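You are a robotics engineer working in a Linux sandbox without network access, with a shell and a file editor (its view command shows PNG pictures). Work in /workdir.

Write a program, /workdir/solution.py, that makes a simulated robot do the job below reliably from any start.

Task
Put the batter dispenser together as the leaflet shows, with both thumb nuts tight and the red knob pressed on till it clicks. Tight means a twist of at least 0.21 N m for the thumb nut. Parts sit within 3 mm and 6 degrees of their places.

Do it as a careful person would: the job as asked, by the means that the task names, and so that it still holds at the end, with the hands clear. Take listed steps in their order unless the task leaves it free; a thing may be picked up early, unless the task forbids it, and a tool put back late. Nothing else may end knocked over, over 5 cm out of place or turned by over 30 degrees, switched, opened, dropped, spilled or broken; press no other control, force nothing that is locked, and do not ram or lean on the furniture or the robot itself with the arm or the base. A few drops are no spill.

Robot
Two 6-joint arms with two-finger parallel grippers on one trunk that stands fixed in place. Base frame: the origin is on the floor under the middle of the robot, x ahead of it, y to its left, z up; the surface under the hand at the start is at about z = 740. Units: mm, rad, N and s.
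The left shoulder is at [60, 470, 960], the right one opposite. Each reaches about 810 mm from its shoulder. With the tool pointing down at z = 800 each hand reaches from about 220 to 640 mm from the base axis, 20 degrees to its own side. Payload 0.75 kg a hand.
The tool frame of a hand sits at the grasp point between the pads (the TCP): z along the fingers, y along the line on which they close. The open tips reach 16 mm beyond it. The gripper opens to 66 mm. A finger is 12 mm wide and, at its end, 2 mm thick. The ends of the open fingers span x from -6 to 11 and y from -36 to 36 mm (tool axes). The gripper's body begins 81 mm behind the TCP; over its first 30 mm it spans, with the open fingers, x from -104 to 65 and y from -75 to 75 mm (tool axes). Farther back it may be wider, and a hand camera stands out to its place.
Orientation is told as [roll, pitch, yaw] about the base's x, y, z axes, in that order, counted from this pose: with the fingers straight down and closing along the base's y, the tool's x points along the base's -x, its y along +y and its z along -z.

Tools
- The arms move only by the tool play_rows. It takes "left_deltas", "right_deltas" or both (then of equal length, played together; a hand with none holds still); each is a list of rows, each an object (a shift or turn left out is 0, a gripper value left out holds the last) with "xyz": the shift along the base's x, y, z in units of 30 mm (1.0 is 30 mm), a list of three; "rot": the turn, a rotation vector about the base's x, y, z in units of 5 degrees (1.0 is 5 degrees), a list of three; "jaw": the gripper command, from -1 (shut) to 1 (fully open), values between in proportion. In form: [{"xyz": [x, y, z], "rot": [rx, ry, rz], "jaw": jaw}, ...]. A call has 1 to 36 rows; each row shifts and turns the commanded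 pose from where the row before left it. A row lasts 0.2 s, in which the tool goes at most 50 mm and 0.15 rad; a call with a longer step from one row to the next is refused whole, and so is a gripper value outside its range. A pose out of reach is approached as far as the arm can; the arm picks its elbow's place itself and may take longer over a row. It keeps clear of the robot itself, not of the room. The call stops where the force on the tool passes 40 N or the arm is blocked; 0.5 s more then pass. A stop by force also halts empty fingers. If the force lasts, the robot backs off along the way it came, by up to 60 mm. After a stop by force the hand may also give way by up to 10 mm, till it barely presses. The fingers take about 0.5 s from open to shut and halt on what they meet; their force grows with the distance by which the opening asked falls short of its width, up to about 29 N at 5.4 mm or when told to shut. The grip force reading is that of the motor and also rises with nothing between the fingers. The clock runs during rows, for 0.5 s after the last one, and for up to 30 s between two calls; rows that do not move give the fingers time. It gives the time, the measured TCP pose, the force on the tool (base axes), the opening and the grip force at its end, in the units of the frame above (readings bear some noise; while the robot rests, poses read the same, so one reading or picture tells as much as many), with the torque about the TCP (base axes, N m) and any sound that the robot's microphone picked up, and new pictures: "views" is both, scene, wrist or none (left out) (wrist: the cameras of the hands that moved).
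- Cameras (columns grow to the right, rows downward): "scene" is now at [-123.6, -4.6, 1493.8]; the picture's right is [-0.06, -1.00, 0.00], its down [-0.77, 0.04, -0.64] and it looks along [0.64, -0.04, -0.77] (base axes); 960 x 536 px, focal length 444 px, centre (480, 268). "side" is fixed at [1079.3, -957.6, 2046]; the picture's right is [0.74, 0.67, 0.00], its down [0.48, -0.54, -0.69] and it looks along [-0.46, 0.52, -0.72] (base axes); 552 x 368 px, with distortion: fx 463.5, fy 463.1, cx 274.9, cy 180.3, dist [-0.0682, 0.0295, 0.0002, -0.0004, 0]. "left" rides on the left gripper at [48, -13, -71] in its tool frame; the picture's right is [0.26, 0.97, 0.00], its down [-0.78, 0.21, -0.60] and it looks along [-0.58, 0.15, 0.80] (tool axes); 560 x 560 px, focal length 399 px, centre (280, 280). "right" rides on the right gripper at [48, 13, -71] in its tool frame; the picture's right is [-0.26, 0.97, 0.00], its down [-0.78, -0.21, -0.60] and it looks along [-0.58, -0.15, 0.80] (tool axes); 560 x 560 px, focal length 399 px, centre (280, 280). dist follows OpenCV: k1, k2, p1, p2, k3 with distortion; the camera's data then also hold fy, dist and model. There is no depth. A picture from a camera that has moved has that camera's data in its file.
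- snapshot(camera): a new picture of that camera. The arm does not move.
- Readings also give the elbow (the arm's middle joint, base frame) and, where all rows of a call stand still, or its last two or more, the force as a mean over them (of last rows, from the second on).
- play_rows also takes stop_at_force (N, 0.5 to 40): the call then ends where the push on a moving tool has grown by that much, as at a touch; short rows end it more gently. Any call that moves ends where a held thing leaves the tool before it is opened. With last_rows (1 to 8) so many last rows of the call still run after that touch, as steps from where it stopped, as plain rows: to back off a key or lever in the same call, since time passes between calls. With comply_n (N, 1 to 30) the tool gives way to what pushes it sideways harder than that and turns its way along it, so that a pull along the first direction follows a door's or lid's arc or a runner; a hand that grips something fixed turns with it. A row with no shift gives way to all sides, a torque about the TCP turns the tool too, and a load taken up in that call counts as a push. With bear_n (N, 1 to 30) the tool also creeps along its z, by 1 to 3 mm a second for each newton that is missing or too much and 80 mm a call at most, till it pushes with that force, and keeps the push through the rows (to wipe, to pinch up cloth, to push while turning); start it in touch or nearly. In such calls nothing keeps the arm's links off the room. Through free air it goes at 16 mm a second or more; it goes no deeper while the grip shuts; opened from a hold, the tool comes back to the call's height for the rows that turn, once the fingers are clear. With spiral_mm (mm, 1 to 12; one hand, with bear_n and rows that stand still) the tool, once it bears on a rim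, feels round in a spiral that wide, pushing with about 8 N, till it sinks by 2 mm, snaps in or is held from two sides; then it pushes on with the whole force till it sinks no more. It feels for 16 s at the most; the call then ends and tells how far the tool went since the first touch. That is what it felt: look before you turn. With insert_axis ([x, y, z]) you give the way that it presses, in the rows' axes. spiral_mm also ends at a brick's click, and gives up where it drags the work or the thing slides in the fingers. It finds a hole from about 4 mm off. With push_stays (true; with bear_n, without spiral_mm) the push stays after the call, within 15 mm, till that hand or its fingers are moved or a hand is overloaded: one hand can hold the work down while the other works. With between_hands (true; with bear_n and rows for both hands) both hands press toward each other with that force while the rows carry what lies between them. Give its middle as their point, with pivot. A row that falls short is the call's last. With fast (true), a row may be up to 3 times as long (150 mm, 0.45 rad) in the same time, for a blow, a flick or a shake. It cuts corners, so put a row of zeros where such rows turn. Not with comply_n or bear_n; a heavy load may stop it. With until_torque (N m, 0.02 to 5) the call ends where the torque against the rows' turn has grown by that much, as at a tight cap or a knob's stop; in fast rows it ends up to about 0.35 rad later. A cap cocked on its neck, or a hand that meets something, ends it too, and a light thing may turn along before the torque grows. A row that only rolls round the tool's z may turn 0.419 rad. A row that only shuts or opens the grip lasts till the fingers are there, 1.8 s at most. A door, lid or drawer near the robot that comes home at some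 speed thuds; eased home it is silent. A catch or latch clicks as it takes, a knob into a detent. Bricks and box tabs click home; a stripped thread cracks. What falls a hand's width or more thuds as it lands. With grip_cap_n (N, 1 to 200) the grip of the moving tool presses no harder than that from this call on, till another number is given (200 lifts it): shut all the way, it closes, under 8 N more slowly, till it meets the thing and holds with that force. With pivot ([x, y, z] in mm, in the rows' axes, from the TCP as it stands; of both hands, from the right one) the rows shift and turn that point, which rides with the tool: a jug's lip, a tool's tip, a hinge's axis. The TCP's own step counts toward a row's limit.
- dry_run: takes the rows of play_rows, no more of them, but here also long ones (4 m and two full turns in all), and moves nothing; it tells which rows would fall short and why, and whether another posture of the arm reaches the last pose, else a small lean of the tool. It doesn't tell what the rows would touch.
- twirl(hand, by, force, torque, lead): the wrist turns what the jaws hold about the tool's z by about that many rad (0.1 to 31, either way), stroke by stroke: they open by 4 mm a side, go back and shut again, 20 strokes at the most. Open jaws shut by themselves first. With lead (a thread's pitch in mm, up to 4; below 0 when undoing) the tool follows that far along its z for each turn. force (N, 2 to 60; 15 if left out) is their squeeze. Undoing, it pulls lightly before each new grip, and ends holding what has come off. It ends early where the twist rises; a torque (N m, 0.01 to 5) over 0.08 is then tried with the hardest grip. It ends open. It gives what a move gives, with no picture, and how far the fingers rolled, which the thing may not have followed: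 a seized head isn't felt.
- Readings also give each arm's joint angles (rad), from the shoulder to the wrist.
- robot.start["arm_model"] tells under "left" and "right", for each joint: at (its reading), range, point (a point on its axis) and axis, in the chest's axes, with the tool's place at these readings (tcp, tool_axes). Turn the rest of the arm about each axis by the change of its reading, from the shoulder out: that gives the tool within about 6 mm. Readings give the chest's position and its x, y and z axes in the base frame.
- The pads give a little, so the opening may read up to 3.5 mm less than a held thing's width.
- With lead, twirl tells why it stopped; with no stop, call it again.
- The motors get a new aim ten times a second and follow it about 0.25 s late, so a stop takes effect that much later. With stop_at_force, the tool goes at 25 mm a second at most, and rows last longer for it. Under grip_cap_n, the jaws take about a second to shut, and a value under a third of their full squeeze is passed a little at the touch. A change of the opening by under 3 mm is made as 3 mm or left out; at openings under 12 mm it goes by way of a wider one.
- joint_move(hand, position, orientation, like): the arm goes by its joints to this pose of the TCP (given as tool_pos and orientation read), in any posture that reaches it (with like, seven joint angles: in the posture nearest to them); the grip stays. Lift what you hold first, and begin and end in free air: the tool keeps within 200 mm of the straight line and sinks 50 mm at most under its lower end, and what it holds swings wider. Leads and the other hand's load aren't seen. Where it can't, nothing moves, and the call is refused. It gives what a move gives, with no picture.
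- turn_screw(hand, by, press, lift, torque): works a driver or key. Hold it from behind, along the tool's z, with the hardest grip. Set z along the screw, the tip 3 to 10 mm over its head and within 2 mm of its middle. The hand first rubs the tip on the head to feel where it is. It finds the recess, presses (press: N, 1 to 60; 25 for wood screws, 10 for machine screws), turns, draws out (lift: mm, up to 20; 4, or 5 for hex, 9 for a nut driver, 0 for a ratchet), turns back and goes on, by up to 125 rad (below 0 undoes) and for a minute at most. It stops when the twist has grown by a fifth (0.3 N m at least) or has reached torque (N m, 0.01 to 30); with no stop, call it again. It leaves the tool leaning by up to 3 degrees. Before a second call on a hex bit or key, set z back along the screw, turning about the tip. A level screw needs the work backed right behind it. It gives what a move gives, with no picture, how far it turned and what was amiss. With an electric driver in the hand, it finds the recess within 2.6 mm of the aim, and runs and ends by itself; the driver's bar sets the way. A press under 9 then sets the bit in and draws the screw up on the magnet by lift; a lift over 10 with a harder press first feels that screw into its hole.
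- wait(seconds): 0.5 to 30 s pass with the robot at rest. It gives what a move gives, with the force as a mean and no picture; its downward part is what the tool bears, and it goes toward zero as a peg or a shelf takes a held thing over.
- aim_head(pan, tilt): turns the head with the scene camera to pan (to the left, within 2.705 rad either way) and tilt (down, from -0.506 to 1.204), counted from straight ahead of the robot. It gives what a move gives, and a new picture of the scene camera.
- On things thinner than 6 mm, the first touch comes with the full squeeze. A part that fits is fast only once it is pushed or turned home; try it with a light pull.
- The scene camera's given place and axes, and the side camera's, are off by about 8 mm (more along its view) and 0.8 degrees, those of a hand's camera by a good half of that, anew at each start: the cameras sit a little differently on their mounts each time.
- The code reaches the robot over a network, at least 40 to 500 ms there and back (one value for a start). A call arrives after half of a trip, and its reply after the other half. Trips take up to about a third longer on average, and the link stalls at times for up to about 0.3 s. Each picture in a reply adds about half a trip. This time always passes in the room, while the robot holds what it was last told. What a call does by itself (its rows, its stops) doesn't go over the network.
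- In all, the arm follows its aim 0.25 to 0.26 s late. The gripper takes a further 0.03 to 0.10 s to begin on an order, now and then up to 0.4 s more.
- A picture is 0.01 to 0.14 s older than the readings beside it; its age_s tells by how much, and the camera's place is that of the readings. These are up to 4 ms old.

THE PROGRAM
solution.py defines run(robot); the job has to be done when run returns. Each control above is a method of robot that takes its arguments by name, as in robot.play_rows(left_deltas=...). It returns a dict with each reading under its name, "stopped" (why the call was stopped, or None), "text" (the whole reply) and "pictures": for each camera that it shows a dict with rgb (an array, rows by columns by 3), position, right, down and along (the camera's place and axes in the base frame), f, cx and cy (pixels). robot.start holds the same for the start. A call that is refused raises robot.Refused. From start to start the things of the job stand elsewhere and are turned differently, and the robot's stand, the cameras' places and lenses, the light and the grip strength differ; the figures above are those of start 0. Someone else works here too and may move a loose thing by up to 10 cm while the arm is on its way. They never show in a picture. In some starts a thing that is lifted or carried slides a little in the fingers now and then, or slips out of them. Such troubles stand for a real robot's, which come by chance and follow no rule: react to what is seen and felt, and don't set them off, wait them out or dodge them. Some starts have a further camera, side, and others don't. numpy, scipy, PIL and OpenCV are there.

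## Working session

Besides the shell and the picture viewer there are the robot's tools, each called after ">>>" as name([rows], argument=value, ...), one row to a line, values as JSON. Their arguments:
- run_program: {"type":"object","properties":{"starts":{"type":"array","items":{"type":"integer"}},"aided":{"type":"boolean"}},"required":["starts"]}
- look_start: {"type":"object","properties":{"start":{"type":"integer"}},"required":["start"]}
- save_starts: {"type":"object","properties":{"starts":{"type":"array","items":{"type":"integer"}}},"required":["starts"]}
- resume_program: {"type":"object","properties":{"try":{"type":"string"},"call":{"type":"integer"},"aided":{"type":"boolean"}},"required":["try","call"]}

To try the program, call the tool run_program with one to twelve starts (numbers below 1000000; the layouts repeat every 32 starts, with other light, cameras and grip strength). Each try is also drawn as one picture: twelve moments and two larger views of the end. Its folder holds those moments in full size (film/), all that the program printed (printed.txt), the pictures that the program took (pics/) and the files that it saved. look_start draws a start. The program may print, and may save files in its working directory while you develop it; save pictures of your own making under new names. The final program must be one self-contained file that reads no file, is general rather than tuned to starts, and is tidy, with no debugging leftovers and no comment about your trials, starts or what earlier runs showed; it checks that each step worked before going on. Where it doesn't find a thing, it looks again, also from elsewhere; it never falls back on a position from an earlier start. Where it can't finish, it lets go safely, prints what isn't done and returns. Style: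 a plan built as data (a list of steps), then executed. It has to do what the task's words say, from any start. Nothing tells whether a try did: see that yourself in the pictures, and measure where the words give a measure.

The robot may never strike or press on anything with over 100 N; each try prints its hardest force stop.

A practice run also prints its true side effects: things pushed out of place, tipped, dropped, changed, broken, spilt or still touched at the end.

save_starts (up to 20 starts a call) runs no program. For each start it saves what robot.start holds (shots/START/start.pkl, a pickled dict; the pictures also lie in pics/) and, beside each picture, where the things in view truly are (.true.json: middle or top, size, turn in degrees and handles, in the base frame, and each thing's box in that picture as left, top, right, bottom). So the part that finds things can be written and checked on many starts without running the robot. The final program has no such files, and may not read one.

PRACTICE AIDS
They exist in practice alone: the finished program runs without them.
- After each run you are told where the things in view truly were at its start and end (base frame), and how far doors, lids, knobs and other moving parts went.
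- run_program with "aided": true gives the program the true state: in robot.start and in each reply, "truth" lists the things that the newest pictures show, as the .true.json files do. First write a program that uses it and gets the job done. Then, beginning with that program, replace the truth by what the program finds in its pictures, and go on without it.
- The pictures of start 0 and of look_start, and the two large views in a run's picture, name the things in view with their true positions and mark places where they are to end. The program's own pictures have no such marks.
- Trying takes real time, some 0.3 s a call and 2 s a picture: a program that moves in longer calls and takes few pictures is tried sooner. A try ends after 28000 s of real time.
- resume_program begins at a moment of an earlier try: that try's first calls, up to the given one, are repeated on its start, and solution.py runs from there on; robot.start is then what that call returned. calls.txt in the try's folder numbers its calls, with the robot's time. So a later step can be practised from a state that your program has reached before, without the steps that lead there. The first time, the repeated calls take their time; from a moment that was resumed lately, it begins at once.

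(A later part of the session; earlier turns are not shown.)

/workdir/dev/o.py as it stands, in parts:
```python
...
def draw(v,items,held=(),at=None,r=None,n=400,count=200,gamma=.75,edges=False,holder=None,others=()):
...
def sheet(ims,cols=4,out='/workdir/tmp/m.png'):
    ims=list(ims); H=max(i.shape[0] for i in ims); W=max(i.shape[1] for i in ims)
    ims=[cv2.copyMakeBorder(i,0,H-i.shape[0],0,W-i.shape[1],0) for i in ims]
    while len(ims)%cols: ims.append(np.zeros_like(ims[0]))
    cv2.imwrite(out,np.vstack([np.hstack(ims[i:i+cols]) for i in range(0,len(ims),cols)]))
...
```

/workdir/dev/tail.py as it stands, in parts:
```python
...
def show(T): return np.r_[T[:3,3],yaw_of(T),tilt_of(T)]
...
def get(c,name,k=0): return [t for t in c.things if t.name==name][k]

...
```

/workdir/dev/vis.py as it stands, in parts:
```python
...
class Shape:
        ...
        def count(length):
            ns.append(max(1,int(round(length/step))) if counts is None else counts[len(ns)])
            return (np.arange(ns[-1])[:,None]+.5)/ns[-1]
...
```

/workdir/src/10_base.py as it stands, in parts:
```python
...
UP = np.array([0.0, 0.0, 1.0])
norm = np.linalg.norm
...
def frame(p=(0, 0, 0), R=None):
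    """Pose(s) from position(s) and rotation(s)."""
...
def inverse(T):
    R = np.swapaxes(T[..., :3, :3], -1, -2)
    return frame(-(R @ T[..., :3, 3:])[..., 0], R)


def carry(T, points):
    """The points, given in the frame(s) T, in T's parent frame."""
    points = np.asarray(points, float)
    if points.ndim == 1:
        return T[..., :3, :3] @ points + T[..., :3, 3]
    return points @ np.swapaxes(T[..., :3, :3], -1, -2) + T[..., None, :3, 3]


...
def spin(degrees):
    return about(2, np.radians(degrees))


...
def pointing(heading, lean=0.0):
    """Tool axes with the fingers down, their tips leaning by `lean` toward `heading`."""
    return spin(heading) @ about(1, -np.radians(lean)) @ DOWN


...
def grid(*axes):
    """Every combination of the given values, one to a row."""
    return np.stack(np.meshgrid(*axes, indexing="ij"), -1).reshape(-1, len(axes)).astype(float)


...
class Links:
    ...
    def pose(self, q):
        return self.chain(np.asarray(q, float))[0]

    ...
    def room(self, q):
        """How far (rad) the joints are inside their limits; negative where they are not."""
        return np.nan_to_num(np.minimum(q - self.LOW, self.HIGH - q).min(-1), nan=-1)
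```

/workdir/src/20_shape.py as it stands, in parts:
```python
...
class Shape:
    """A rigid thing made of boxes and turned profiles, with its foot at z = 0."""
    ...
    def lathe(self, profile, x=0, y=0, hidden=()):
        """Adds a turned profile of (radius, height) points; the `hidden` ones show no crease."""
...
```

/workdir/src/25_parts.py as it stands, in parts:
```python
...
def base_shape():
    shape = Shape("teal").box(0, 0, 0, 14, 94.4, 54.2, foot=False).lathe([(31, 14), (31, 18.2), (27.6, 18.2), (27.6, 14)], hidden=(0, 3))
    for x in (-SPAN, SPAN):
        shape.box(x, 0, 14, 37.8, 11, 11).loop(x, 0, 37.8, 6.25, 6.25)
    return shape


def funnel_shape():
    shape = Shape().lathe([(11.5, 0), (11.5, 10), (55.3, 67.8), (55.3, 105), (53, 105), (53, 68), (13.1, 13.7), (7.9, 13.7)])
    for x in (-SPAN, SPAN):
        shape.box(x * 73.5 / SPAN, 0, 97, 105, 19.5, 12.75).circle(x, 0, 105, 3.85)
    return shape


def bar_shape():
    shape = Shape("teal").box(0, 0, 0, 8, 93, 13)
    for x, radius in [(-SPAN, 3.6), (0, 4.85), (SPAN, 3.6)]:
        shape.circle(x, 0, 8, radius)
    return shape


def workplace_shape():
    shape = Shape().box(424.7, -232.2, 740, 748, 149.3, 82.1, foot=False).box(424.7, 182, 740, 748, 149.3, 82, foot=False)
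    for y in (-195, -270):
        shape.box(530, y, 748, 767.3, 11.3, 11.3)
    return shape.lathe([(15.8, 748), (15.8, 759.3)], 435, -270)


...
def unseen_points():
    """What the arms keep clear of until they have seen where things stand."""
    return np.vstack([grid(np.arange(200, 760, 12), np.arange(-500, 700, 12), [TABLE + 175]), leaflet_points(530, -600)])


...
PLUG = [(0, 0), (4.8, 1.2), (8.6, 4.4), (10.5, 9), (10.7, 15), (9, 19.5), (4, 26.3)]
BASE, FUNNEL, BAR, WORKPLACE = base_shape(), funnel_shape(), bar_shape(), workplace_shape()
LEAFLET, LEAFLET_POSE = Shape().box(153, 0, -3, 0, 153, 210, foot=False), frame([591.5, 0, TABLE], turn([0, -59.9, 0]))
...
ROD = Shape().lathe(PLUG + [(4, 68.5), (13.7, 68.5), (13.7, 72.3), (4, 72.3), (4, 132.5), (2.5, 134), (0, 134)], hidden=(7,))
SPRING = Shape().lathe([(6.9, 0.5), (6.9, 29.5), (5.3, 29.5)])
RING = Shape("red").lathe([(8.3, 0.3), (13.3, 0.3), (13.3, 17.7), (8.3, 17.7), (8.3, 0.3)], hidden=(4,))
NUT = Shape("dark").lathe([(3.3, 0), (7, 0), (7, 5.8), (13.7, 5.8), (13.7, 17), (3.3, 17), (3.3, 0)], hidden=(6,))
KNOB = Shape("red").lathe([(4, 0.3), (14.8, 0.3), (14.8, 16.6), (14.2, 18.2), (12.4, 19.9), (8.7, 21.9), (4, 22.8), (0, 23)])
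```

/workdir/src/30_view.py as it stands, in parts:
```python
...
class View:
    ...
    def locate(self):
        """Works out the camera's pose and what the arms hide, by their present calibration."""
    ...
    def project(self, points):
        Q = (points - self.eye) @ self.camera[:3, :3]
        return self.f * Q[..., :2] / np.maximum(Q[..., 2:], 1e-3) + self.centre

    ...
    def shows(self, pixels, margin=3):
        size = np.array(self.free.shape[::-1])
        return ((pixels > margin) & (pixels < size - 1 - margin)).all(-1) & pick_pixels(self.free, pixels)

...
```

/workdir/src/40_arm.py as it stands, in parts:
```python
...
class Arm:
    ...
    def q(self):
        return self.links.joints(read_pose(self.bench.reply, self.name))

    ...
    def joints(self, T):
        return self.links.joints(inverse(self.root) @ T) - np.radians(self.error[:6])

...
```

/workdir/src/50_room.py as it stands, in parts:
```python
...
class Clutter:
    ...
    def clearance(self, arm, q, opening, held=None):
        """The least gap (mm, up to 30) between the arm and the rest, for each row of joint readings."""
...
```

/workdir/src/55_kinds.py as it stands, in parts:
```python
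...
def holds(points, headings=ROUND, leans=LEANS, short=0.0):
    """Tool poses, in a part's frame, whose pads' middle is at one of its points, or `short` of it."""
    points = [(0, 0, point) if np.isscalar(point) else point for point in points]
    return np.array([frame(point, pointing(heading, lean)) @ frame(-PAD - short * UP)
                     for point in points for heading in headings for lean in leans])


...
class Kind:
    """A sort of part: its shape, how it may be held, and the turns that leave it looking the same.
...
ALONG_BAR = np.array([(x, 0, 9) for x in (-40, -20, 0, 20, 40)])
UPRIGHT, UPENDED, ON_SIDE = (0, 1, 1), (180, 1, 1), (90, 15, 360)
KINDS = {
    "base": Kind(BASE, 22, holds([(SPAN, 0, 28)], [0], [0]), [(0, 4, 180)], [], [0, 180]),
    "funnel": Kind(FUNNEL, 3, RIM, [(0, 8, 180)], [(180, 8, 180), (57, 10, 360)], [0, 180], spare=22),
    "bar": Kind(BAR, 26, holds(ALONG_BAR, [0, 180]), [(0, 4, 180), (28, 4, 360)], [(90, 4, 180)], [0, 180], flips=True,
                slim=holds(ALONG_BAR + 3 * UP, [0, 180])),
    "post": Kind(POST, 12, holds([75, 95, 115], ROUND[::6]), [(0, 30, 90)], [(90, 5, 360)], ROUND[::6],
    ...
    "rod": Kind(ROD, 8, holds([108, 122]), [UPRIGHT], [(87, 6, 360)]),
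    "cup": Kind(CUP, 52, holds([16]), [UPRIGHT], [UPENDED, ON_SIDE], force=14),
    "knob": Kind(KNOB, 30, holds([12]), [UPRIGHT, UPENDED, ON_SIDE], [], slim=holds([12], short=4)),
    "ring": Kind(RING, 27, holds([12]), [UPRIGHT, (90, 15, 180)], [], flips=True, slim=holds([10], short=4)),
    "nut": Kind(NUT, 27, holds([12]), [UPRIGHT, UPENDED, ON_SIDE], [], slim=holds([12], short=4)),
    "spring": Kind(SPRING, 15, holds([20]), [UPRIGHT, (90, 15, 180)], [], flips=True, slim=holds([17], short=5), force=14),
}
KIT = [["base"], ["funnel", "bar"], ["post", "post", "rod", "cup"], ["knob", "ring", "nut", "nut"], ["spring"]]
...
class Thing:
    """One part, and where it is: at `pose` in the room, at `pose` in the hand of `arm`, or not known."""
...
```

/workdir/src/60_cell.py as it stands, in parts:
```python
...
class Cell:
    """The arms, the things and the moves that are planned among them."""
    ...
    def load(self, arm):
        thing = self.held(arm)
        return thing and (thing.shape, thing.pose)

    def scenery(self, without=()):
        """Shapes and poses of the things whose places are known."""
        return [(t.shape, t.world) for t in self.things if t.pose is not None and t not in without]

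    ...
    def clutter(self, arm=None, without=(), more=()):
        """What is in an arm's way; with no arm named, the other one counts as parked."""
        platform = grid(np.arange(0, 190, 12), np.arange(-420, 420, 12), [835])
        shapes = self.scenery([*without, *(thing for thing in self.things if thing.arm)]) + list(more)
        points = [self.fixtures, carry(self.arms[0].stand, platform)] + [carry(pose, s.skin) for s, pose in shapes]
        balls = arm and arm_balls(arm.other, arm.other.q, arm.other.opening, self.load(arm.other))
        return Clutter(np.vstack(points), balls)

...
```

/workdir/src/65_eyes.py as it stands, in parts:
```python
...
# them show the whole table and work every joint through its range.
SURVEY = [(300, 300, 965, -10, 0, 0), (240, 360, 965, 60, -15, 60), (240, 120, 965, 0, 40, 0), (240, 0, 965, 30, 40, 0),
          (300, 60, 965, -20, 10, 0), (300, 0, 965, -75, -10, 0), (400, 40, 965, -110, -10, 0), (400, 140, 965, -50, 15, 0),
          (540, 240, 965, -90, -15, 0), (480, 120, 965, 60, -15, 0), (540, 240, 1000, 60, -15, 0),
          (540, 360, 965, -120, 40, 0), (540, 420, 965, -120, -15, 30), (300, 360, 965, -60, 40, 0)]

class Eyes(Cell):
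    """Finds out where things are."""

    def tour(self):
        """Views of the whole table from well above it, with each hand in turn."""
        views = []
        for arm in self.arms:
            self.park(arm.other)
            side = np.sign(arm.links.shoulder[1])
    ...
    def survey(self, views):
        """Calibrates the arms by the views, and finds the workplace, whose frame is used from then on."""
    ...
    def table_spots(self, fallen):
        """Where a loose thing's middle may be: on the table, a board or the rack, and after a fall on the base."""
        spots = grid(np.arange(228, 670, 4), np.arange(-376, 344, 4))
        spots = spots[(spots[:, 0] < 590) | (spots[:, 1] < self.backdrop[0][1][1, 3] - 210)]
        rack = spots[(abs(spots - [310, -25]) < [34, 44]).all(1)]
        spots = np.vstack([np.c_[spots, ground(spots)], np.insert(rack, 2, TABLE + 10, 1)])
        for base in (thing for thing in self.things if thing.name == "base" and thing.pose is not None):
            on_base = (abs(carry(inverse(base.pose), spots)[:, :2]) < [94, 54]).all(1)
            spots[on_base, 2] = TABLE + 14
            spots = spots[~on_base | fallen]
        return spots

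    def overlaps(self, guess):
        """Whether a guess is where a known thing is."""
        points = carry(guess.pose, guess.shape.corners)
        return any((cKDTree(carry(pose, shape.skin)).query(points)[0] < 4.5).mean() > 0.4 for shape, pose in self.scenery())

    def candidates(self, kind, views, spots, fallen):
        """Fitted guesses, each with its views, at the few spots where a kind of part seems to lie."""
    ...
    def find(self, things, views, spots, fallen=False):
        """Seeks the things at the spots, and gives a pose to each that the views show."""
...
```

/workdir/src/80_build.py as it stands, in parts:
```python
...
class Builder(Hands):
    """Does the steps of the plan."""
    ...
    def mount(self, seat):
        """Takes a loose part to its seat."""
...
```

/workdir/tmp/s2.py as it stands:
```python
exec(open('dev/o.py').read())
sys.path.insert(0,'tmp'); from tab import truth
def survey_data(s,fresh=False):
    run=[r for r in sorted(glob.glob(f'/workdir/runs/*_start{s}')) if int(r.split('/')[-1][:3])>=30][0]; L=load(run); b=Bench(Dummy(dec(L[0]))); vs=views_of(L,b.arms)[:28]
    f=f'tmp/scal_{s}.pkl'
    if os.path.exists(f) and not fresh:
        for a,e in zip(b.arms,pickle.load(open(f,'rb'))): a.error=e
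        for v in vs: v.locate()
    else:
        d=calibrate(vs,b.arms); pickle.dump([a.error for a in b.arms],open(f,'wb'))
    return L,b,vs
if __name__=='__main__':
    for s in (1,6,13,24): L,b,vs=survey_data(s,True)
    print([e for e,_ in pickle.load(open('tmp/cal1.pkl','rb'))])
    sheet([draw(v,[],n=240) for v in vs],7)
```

View /workdir/tmp/m.png

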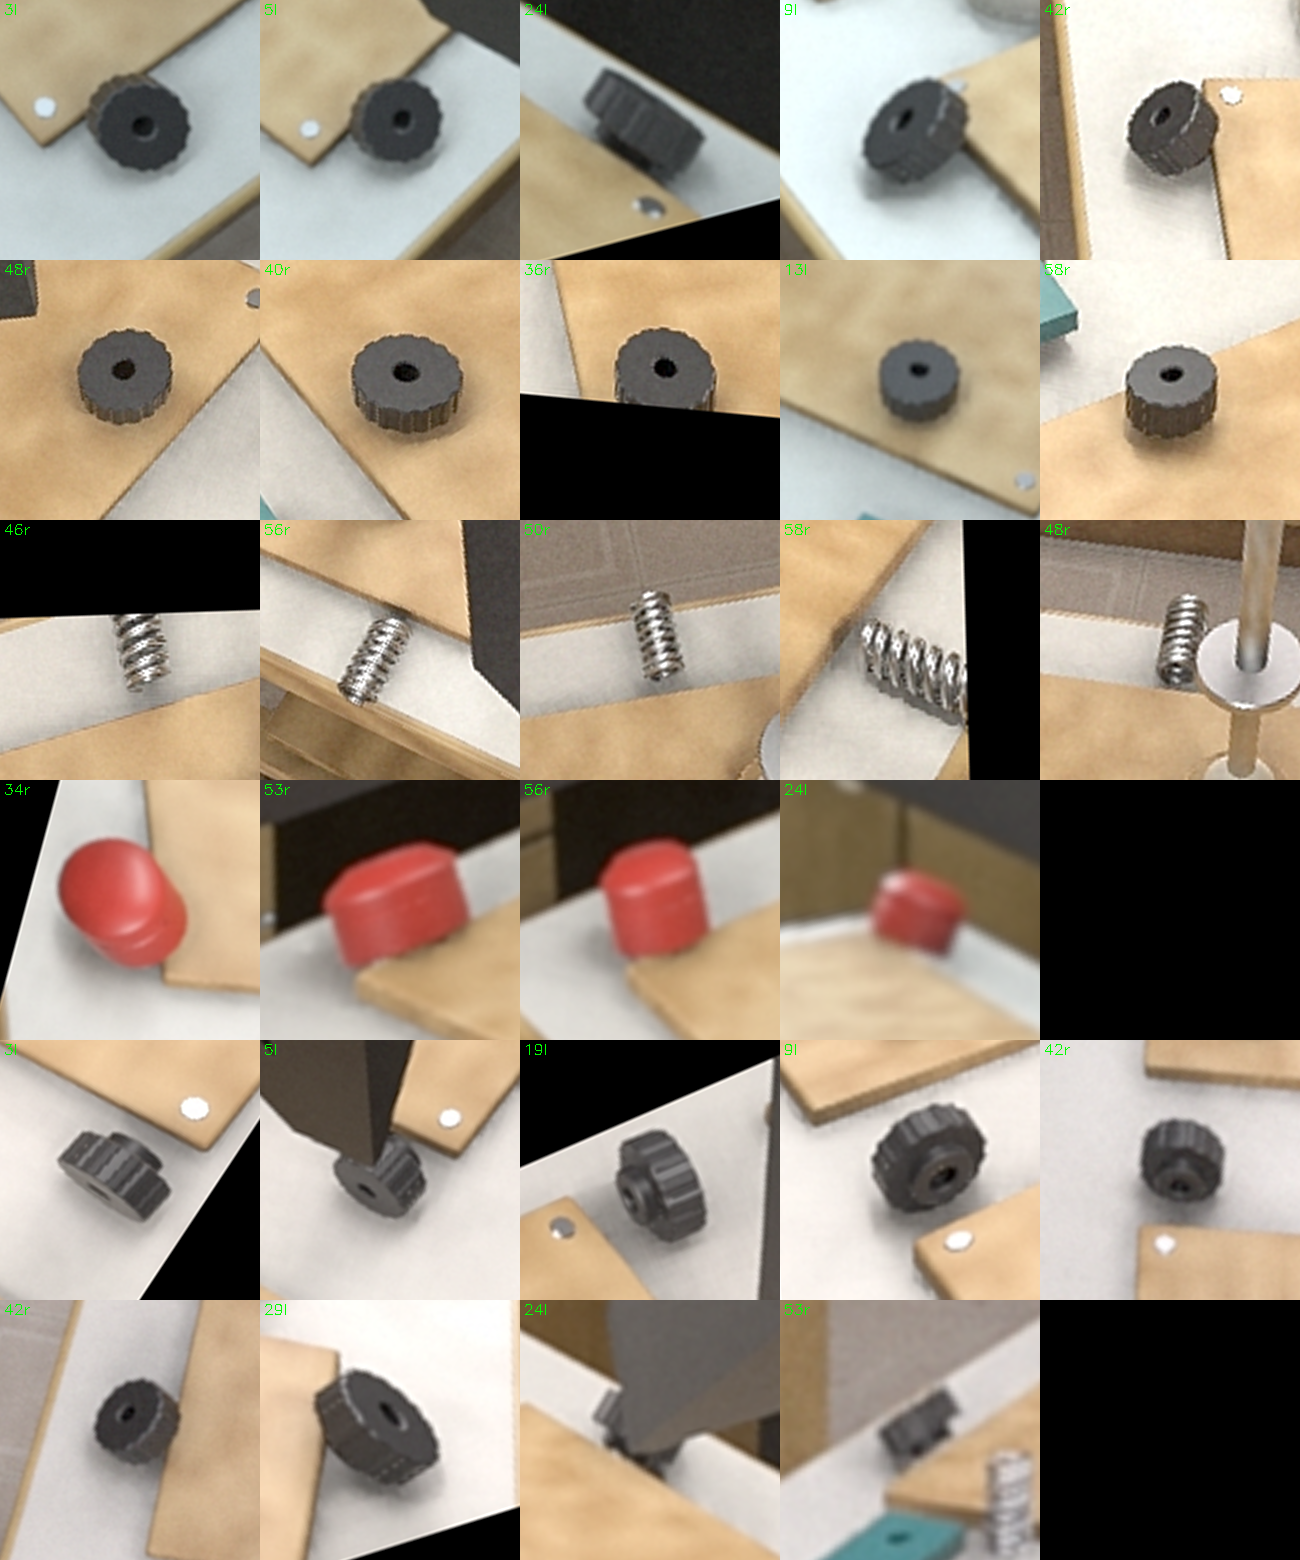

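```bash
cd /workdir; cat > tmp/s6.py <<'EOF'
__name__='x'; exec(open('tmp/s2.py').read())
L,b,vs=survey_data(2); arm=b.arms[0]
for a in b.arms: a.error[:]=0
v=arm.first_view; v.locate()
spots=grid(np.arange(180,740,20),np.arange(-420,480,20),[755])
def cover(T):
    out=[]
    for side in(1,-1):
        P=spots*[1,side,1]
        far=norm(P-carry(T,v.mount[:3,3]),axis=1)
        out.append(v.shows(v.project(carry(v.tools[arm]@inverse(T),P)),15)&(far<430))
    return np.sum(out,0)
c=Cell.__new__(Cell); c.bench=b; c.arms=b.arms; c.things=[]; c.fixtures=unseen_points(); cl=c.clutter()
def ok(T): q=arm.joints(T); return arm.links.room(q)>0.08 and cl.clearance(arm,q[None],66)[0]>15
Ts=[frame(s[:3],pointing(*s[3:5])@spin(s[5])) for s in SURVEY]; print([bool(ok(T)) for T in Ts])
C=sum(cover(T) for T in Ts if arm.links.room(arm.joints(T))>0)
def pr(C):
    for row in C.reshape(28,-1)[::-2]: print(''.join(str(min(x,9)) for x in row[::-1]))
pr(C)
cands=[(x,y,965,h,l,0) for x in(240,300,360,420,480) for y in range(0,480,60) for h in range(-165,180,15) for l in(-30,-15,0,15)]
cands=[(s,cover(T)) for s in cands for T in[frame(s[:3],pointing(*s[3:5]))] if ok(T)]
w=((spots[:,1]>-400)&(spots[:,0]<680))*1.0
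for k in range(3):
    s,cv=max(cands,key=lambda sc:-(w*0.4**(C+sc[1])).sum()); C=C+cv; print(s)
pr(C)
EOF
python3 tmp/s6.py
```

```text
[True, True, True, True, True, False, False, True, True, True, True, True, True, True]
001111111211100000011110111100000011121111111
011223333222022121111112111111212202223333221
122223444432243333222232322223333422344443222
222233444443555543343454543433455553444443322
222244455554665565465676765645655664555544422
233455666655776766767998997676676775566665543
334555667799999978999999999998799999977665554
222444478889999989899999999989899999888744442
332344566899999778879776779788779999986654432
333344445578898877876666666787788988755444433
123344444578677677664454544667767768754444433
123333332566555554322222222234555556652333333
111111111222211110011222221100111122221111111
111111111111100000001122211000000011111111111
(240, 300, 965, -75, -30, 0)
(300, 120, 965, 105, -30, 0)
(300, 240, 965, 90, -30, 0)
001111111211100000011110111100000011121111111
011223333222022121111112111111212202223333221
122223444432243333222232322223333422344443222
222233444443555543343454543433455553444443322
222244455554665565465676765645655664555544422
233455666655776766767998997676676775566665543
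334555667799999988999999999998899999977665554
223554478889999999999999999999999999888744553
554565666999999999989886889899999999996665654
555566678899999999987788877899999999988766655
345577777899999999985676765899999999987777755
345556665899888887655444445567888889985666555
333334444555544443354544454533444455554444333
233333444444433334445454545444333344444443333
```

```bash
cd /workdir; grep -n "spring" runs/029*/printed.txt | head -20
```

```text
133:[207] carry spring right 1.52 [ 1.8   1.8  28.57] 10.0
134:[211] refit spring 1 [-1.14 -0.03 -0.47  0.82 -3.77 -0.  ] [0.43 0.15 0.82 0.49 0.67 2.49] 0.73 347
135:[216] gripped spring 14.2 [-0.02 -0.55  0.03  0.1  -0.06 -0.31]
136:[218] refit spring 1.7 [ 0.11  0.01  0.42  0.1  -2.32 -0.01] [0.42 0.23 0.82 0.74 0.68 1.17] 0.77 122
138:[223] refit spring 1.0 [-0.04  0.2   0.01 -0.41  0.92  0.05] [0.13 0.17 0.16 0.59 0.47 0.89] 0.55 375
140:[223]   lined spring [-0.1   0.11  0.07 -0.12  0.16  0.01] [0.21 0.16 0.42 0.51 0.4  0.89]
144:[232] refit spring 1.0 [-0.13 -0.07 -0.43  0.13  0.55 -0.02] [0.13 0.16 0.15 0.59 0.5  0.89] 0.57 375
146:[232]   lined spring [ 0.1  -0.04 -0.24  0.24 -0.09 -0.04] [0.22 0.16 0.41 0.51 0.42 0.89]
151:[242] refit spring 1.7 [-0.04 -0.03  0.31  0.43  1.31 -0.08] [0.13 0.17 0.22 0.64 0.55 1.16] 0.68 305
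153:[242]   lined spring [-0.1  -0.08 -0.05  0.13 -0.45 -0.02] [0.22 0.16 0.45 0.51 0.44 0.89]
156:[246] refit spring 1.0 [ 0.27 -0.26 -0.78  0.9  -0.78  0.  ] [0.1  0.12 0.19 0.51 0.44 2.5 ] 0.79 613
158:[246]   lined spring [ 0.16  0.06  0.08 -0.3   0.52  0.  ] [0.2  0.18 0.55 0.47 0.39 2.5 ]
161:   TRUE coil spring [424.0, -21.0, 883.0] 16.0 0 [868.0, 898.0]
162:CHECKPOINT spring 247
```

```bash
cd /workdir; python3 tmp/see.py 029 211:spring:22 218-223:spring:22 243-246:spring:25
```

```text
(no output)
```

View /workdir/tmp/m.png

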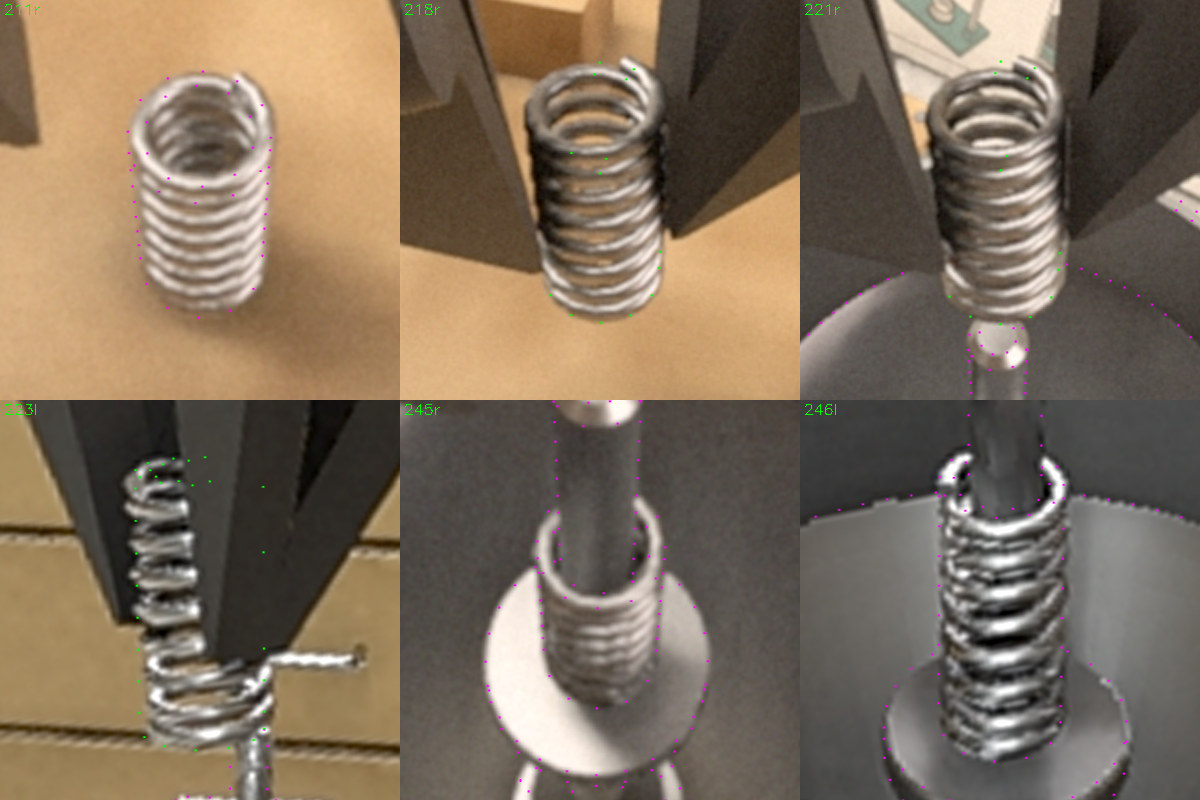

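```bash
cd /workdir; python3 - <<'EOF'
import re
def sub(f,a,b):
    s=open(f).read(); assert s.count(a)==1,(f,a,s.count(a)); open(f,'w').write(s.replace(a,b))
sub('src/25_parts.py','''def workplace_shape():''','''def spring_shape():
    shape = Shape().lathe([(6.9, 0.5), (6.9, 29.5), (5.3, 29.5)])
    shape.lines = [[spin(96 * z) @ (7.1, 0, z) for z in (start, start + 0.22)] for start in np.arange(2, 28, 0.8)]
    return shape


def workplace_shape():''')
sub('src/25_parts.py','''SPRING = Shape().lathe([(6.9, 0.5), (6.9, 29.5), (5.3, 29.5)])\n''','')
sub('src/25_parts.py','''BASE, FUNNEL, BAR, WORKPLACE = base_shape(), funnel_shape(), bar_shape(), workplace_shape()''','''BASE, FUNNEL, BAR, SPRING, WORKPLACE = base_shape(), funnel_shape(), bar_shape(), spring_shape(), workplace_shape()''')
sub('src/55_kinds.py','''UPRIGHT, UPENDED, ON_SIDE = (0, 1, 1), (180, 1, 1), (90, 15, 360)''','''UPRIGHT, UPENDED, LEANING, ON_SIDE = (0, 1, 1), (180, 1, 1), (22, 45, 360), (90, 15, 360)''')
sub('src/55_kinds.py','''[UPRIGHT], [UPENDED, ON_SIDE], force=14''','''[UPRIGHT, (12, 45, 360)], [UPENDED, ON_SIDE], force=14''')
sub('src/55_kinds.py','''"knob": Kind(KNOB, 30, holds([12]), [UPRIGHT, UPENDED, ON_SIDE], []''','''"knob": Kind(KNOB, 30, holds([12]), [UPRIGHT, LEANING, UPENDED, ON_SIDE], [(150, 45, 360)]''')
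sub('src/55_kinds.py','''[UPRIGHT, (90, 15, 180)], [], flips=True, slim=holds([10]''','''[UPRIGHT, LEANING, (90, 15, 180)], [], flips=True, slim=holds([10]''')
sub('src/55_kinds.py','''"nut": Kind(NUT, 27, holds([12]), [UPRIGHT, UPENDED, ON_SIDE], []''','''"nut": Kind(NUT, 27, holds([12]), [UPRIGHT, (36, 30, 360), UPENDED, ON_SIDE], [(158, 45, 360)]''')
sub('src/55_kinds.py','''[UPRIGHT, (90, 15, 180)], [], flips=True, slim=holds([17]''','''[UPRIGHT, (90, 15, 180)], [(72, 20, 360)], flips=True, slim=holds([17]''')
s=open('src/65_eyes.py').read()
i=s.index('SURVEY = ['); j=s.index('class Eyes')
s=s[:i]+'''SURVEY = [(300, 300, 965, -10, 0, 0), (240, 300, 965, -75, -30, 0), (240, 360, 965, 60, -15, 60), (300, 120, 965, 105, -30, 0),
          (240, 120, 965, 0, 40, 0), (240, 0, 965, 30, 40, 0), (300, 60, 965, -20, 10, 0), (300, 0, 965, -75, -10, 0),
          (400, 140, 965, -50, 15, 0), (540, 240, 965, -90, -15, 0), (480, 120, 965, 60, -15, 0), (540, 240, 1000, 60, -15, 0),
          (540, 360, 965, -120, 40, 0), (540, 420, 965, -120, -15, 30), (300, 360, 965, -60, 40, 0)]


'''+s[j:]
open('src/65_eyes.py','w').write(s)
EOF
(python3 tmp/s4.py 0 2 14 > tmp/s4_a.txt 2>&1 &) ; python3 tmp/s4.py 7 30 21 > tmp/s4_b.txt 2>&1; sleep 20; cat tmp/s4_a.txt tmp/s4_b.txt | grep -v ^work
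```

```text
0 | 70s | base 82/0 | funnel 78/0 | bar 88/0 E2.0 | post 69/40 | post 67/40 | rod 79/0 | cup 82/0 | knob 86/67 E2.4 | ring 88/59 | nut 87/60 | nut 78/60 | spring 58/59 E2.4 T85v90
2 | 76s | base 81/0 | funnel 76/0 | bar 88/26 | post 72/37 | post 70/37 | rod 84/0 | cup 84/0 | knob 89/58 | ring 88/57 | nut 90/55 | nut 73/55 | spring 62/62 E523.2 T6v90
14 | 74s | base 77/0 | funnel 79/0 | bar 78/0 | post 74/35 | post 62/35 E1.8 | rod 69/0 | cup 85/0 | knob 81/57 E2.3 T5v0 | ring 75/56 | nut 89/54 | nut 78/54 | spring 63/60
7 | 64s | base 84/0 | funnel 76/0 | bar 82/0 | post 71/29 | post 65/29 | rod 76/29 | cup 78/0 | knob 73/52 | ring 89/0 | nut 89/65 | nut 87/65 | spring 70/64 E2.1
30 | 72s | base 82/0 | funnel 61/0 E2.2 | bar 80/55 | post 69/32 E1.9 | post 65/32 | rod 78/0 E2.0 | cup 79/0 E2.7 | knob 90/0 E2.3 | ring 73/56 | nut 70/54 | nut 56/54 E4.1 T95v90 | spring 66/44
21 | 73s | base 83/0 | funnel 76/0 | bar 89/0 | post 63/35 | post 62/35 | rod 74/0 | cup 77/0 | knob 81/65 | ring 91/52 | nut 89/72 | nut 77/72 | spring 66/58
```

```bash
cd /workdir; cat > tmp/s7.py <<'EOF'
__name__='x'; exec(open('tmp/s2.py').read())
ims=[]
for s in map(int,sys.argv[1:]):
    L,b,vs=survey_data(s); calibrate=lambda v,a:np.zeros(36)
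    c=Builder.__new__(Builder); c.bench=b; c.arms=b.arms; c.things=[]; c.survey(vs)
    for group in KIT[:-1]:
        new=[Thing(n) for n in group]; c.things+=new; c.find(new,vs,c.table_spots(False))
    pickle.dump(([(a.error,a.stand) for a in c.arms],[(t.name,t.pose) for t in c.things],c.fixtures,c.backdrop[0][1]),open(f'tmp/state_{s}.pkl','wb'))
    cs=sorted(c.candidates(KINDS['spring'],vs,c.table_spots(False),False),key=lambda p:-p[0].score)
    cs=[p for p in cs if not c.overlaps(p[0])]
    for g,nr in cs[:2]:
        print(s,g.score,show(g.pose@g.pivot))
        ims+=[draw(v,[(g.shape,g.pose)],at=carry(g.pose,g.shape.middle),r=30,n=200,edges=e) for v in (nr*3)[:3] for e in(0,1)]
sheet(ims,6,f'tmp/m{sys.argv[1]}.png')
EOF
python3 tmp/s7.py 0 14 & python3 tmp/s7.py 2 7; wait; python3 -c "
import cv2,numpy as np; cv2.imwrite('tmp/m.png',np.vstack([cv2.imread('tmp/m0.png'),cv2.imread('tmp/m2.png')]))"
```

```text
2 0.6175558 [505.1  185.19 761.62   0.34   5.61]
2 0.5786109 [ 461.68 -335.72  744.83   -1.62   97.35]
7 0.69878954 [536.82 -77.75 753.05  -0.63   0.45]
0 0.57540244 [ 269.99 -340.19  747.98  142.5    84.82]
0 0.4506186 [315.57   1.43 747.95  89.59  84.68]
14 0.62752384 [ 474.69 -313.58  762.51   -1.26    2.04]
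```

View /workdir/tmp/m.png

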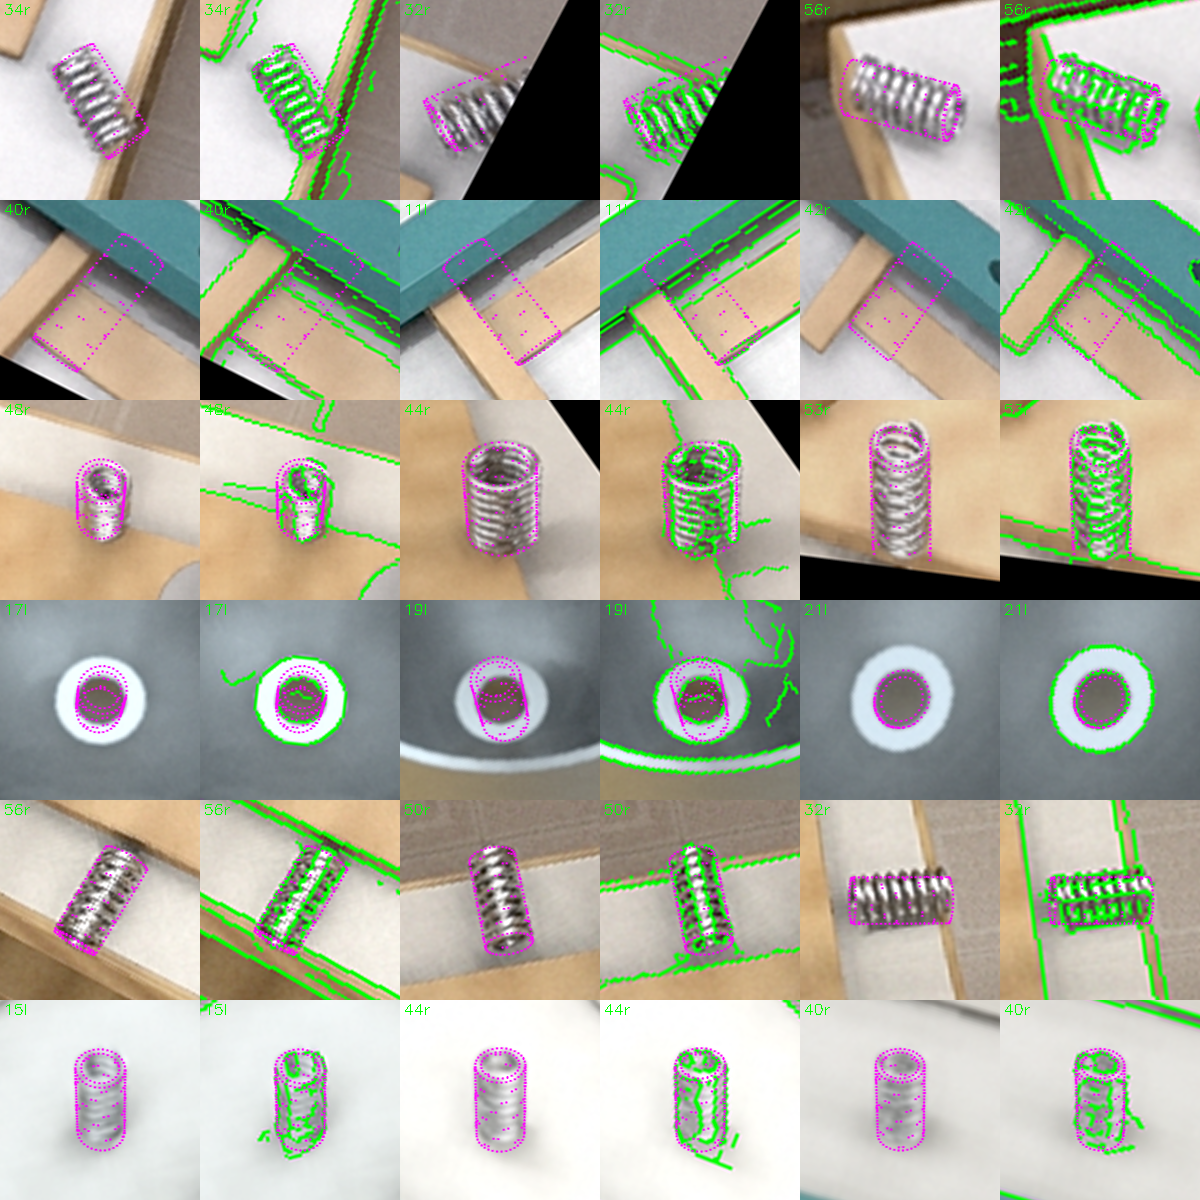

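```bash
cd /workdir; cat > tmp/ed.py <<'EOF'
def sub(f,a,b):
    f=f if '/' in f else __import__('glob').glob(f'/workdir/src/{f}*')[0]
    s=open(f).read(); assert s.count(a)==1,(f,a,s.count(a)); open(f,'w').write(s.replace(a,b))
def between(f,a,b,new):
    f=f if '/' in f else __import__('glob').glob(f'/workdir/src/{f}*')[0]
    s=open(f).read(); i=s.index(a); j=s.index(b,i) if b else len(s); open(f,'w').write(s[:i]+new+s[j:])
EOF
python3 - <<'EOF'
exec(open('tmp/ed.py').read())
between('25','def spring_shape','def workplace_shape','')
sub('25','BASE, FUNNEL, BAR, SPRING, WORKPLACE = base_shape(), funnel_shape(), bar_shape(), spring_shape(), workplace_shape()','BASE, FUNNEL, BAR, WORKPLACE = base_shape(), funnel_shape(), bar_shape(), workplace_shape()')
sub('25','RING = Shape("red")','SPRING = Shape().lathe([(6.9, 0.5), (6.9, 29.5), (5.3, 29.5)])\nRING = Shape("red")')
sub('65','''            spots = spots[~on_base | fallen]
        return spots
''','''            spots = spots[~on_base | fallen]
        for shape, pose in self.scenery():
            spots = spots[cKDTree(carry(pose, shape.skin)).query(spots + 11 * UP, distance_upper_bound=9)[0] > 9]
        return spots
''')
EOF
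cat > tmp/s8.py <<'EOF'
__name__='x'; exec(open('tmp/s2.py').read())
def state(s):
    L,b,vs=survey_data(s); A,T,F,lf=pickle.load(open(f'tmp/state_{s}.pkl','rb'))
    c=Builder.__new__(Builder); c.bench=b; c.arms=b.arms; c.things=[]; c.fixtures=F; c.backdrop=[(LEAFLET,lf)]
    for a,(e,st) in zip(c.arms,A): a.error,a.stand=e,st
    for v in vs: v.locate()
    for n,p in T: t=Thing(n); t.pose=p; c.things.append(t)
    return c,vs
if len(sys.argv)>1:
  for s in map(int,sys.argv[1:]):
    c,vs=state(s); t=Thing('spring'); c.things.append(t); c.find([t],vs,c.table_spots(False)); print(s,'spring',t.centre)
    for n in KINDS:
        if n=='base': continue
        t0=time.time(); cs=[g for g,_ in c.candidates(KINDS[n],vs,c.table_spots(True),True) if not c.overlaps(g)]; cs.sort(key=lambda g:-g.score)
        print(' ',n,round(time.time()-t0),[(round(float(g.score),2),g.seen,show(g.pose@g.pivot).round().astype(int).tolist()) for g in cs[:2]],flush=True)
EOF
python3 tmp/s8.py 0 > tmp/a.txt & python3 tmp/s8.py 2 > tmp/b.txt; wait; cat tmp/a.txt tmp/b.txt
```

```text
0 spring [ 270.44 -340.08  747.88]
  funnel 58 [(0.2, 1172, [543, -63, 805, 128, 2]), (0.18, 1053, [570, 103, 800, 9, 0])]
  bar 13 [(0.41, 1107, [424, -63, 765, 125, 86]), (0.41, 1437, [498, 1, 761, 128, 45])]
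  post 51 [(0.47, 1326, [433, -77, 758, 36, 88]), (0.46, 1203, [320, -352, 749, -90, 91])]
  rod 67 [(0.38, 841, [592, 57, 755, 10, 89]), (0.35, 1049, [320, 7, 763, 177, 88])]
  cup 21 [(0.43, 731, [310, -43, 766, 90, 79]), (0.41, 565, [459, -31, 763, 0, 167])]
  knob 2 []
  ring 1 []
  nut 8 [(0.45, 1054, [563, 103, 760, 89, 38]), (0.41, 980, [309, -36, 765, -90, 92])]
  spring 18 [(0.54, 1026, [304, -67, 748, 90, 89]), (0.53, 1432, [308, -6, 751, 178, 98])]
2 spring [ 461.45 -335.98  745.52]
  funnel 57 [(0.24, 1088, [569, 111, 801, 7, 1]), (0.24, 790, [526, -24, 791, 90, 59])]
  bar 13 [(0.37, 809, [579, -17, 751, 62, 32]), (0.37, 1207, [565, -27, 768, 68, 91])]
  post 53 [(0.47, 961, [589, 88, 747, 16, 92]), (0.43, 1393, [400, -352, 746, 90, 90])]
  rod 68 [(0.34, 878, [594, -7, 754, 173, 87]), (0.24, 797, [533, -249, 761, 13, 88])]
  cup 22 [(0.47, 923, [547, 124, 764, 53, 35]), (0.46, 961, [527, 123, 767, 90, 36])]
  knob 2 [(0.41, 552, [242, -52, 755, 89, 90])]
  ring 1 [(0.44, 838, [239, -51, 753, 89, 90])]
  nut 12 [(0.56, 1068, [555, 140, 760, -90, 149]), (0.52, 848, [556, 147, 760, 92, 31])]
  spring 21 [(0.45, 1156, [556, 144, 759, -177, 78]), (0.41, 1142, [478, -322, 749, -86, 91])]
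```

```bash
cd /workdir; grep -n "TRUE disp\|TRUE thumb\|stroke" runs/029*/printed.txt | cut -c1-120 | head -20; grep " turn " runs/029*/printed.txt | cut -c1-190 | sed -n '1,2p;15,23p;36,44p'; python3 - <<'EOF'
exec(open('dev/o.py').read())
L=load('029')
print([(i,r['control'],r['heard']) for i,r in enumerate(L) if r.get('heard')])
print([k for k in L[600] if k not in('pictures',)])
EOF
```

```text
239:   TRUE thumb nut [420.0, 57.0, 921.0] -58.0 0 [913.0, 930.0]
240:   TRUE thumb nut [335.0, 147.0, 756.0] 78.0 0 [748.0, 765.0]
242:[373] stroke left 9 10.0
263:   TRUE dispenser base [423.0, -20.0, 759.0] -88.0 0 [740.0, 778.0]
264:   TRUE thumb nut [420.0, 58.0, 915.0] -92.0 0 [907.0, 924.0]
265:   TRUE thumb nut [335.0, 147.0, 756.0] 78.0 0 [748.0, 765.0]
288:   TRUE thumb nut [420.0, 57.0, 915.0] -92.0 0 [907.0, 924.0]
289:   TRUE thumb nut [427.0, -99.0, 921.0] 153.0 0 [913.0, 930.0]
291:[520] stroke right 9 0.0
312:   TRUE dispenser base [423.0, -20.0, 759.0] -88.0 0 [740.0, 778.0]
313:   TRUE thumb nut [420.0, 57.0, 915.0] -92.0 0 [907.0, 924.0]
314:   TRUE thumb nut [427.0, -98.0, 915.0] 118.0 0 [907.0, 924.0]
342:   TRUE dispenser base [423.0, -20.0, 759.0] -88.0 0 [740.0, 778.0]
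345:   TRUE dispenser base [423.0, -20.0, 759.0] -88.0 0 [740.0, 778.0]
348:   TRUE dispenser base [423.0, -20.0, 759.0] -88.0 0 [740.0, 778.0]
351:   TRUE dispenser base [423.0, -20.0, 759.0] -88.0 0 [740.0, 778.0]
354:   TRUE dispenser base [423.0, -20.0, 759.0] -88.0 0 [740.0, 778.0]
357:   TRUE dispenser base [423.0, -20.0, 759.0] -88.0 0 [740.0, 778.0]
360:   TRUE dispenser base [423.0, -20.0, 759.0] -88.0 0 [740.0, 778.0]
363:   TRUE dispenser base [423.0, -20.0, 759.0] -88.0 0 [740.0, 778.0]
[379] turn 27.0 119.88 [ 1.27 -0.02  1.66 -0.23 -0.23 -0.05] [-0.28 -0.24  0.05] None
[384] turn 27.0 120.03 [ 0.6   0.17  0.76 -0.42 -0.39 -0.05] [ 0.25  0.13 -0.04] None
[455] turn 26.8 120.19 [-0.17  2.61 -0.33  0.05 -0.37 -0.23] [-0.12 -0.29  0.02] None
[461] turn 26.8 120.57 [ 0.5   1.2  -0.16  0.04 -0.69 -0.6 ] [ 0.29  0.14 -0.06] None
[468] turn 26.8 121.28 [-0.46  0.43  2.2  -0.61 -0.68 -1.24] [-0.32 -0.21  0.07] None
[473] turn 26.8 121.21 [-0.19 -0.92 -1.49 -0.31 -0.79 -0.84] [-0.17 -0.14  0.13] None
[478] turn 26.8 52.05 [ 5.03 -1.43 -0.11 -0.11  0.36 67.92] [ 0.01  0.1  -0.13] stopped in row 12 (left hand): the torque grew by the amount asked; the commanded pose is now the measured one
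[484] turn 27.0 19.55 [  2.38   0.71   2.37  -0.49   0.62 100.63] [-0.21 -0.25 -0.06] stopped in row 6 (left hand): the torque grew by the amount asked; the commanded pose is now the measure
[525] turn 26.2 119.0 [ 0.69 -0.67 -0.95 -1.23 -0.62  0.88] [-0.03  0.31  0.  ] None
[530] turn 26.2 119.57 [ 0.99 -0.47 -0.22 -1.   -0.66  0.59] [ 0.18 -0.1  -0.02] None
[536] turn 26.2 119.8 [ 0.09 -0.17  0.51 -1.05 -0.65  0.36] [-0.13  0.36  0.02] None
[605] turn 26.5 119.34 [-0.13 -0.29 -1.88 -1.06 -0.64  0.9 ] [-0.12  0.32  0.03] None
[611] turn 26.8 119.05 [ 0.17  0.12  0.45 -0.79 -0.75  0.95] [ 0.1  -0.13  0.02] None
[617] turn 26.8 119.1 [-0.73 -0.09 -0.62 -0.77 -0.69  0.79] [ 0.2  -0.08 -0.02] None
[622] turn 26.8 44.01 [-2.25  3.91  0.05 -0.51 -0.16 75.89] [ 0.12 -0.24 -0.22] stopped in row 9 (right hand): the torque grew by the amount asked; the commanded pose is now the measured one
[628] turn 26.5 7.74 [ -5.15   4.09  -2.05  -0.31   0.23 112.51] [ 0.23 -0.18 -0.18] stopped in row 3 (right hand): the torque grew by the amount asked; the commanded pose is now the measure
[(677, 'play_rows', 'snap'), (678, 'snapshot', 'snap')]
['stopped', 'text', 'time', 'left_tool_pos', 'left_orientation', 'left_force', 'left_wrist_torque', 'left_gripper_width', 'left_finger_force', 'left_joint angles', 'left_elbow', 'right_tool_pos', 'right_orientation', 'right_force', 'right_wrist_torque', 'right_gripper_width', 'right_finger_force', 'right_joint angles', 'right_elbow', "right joints allow a turn about the tool's z of", 'chest position', 'chest axes', 'truth', 'control', 'kw']
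```

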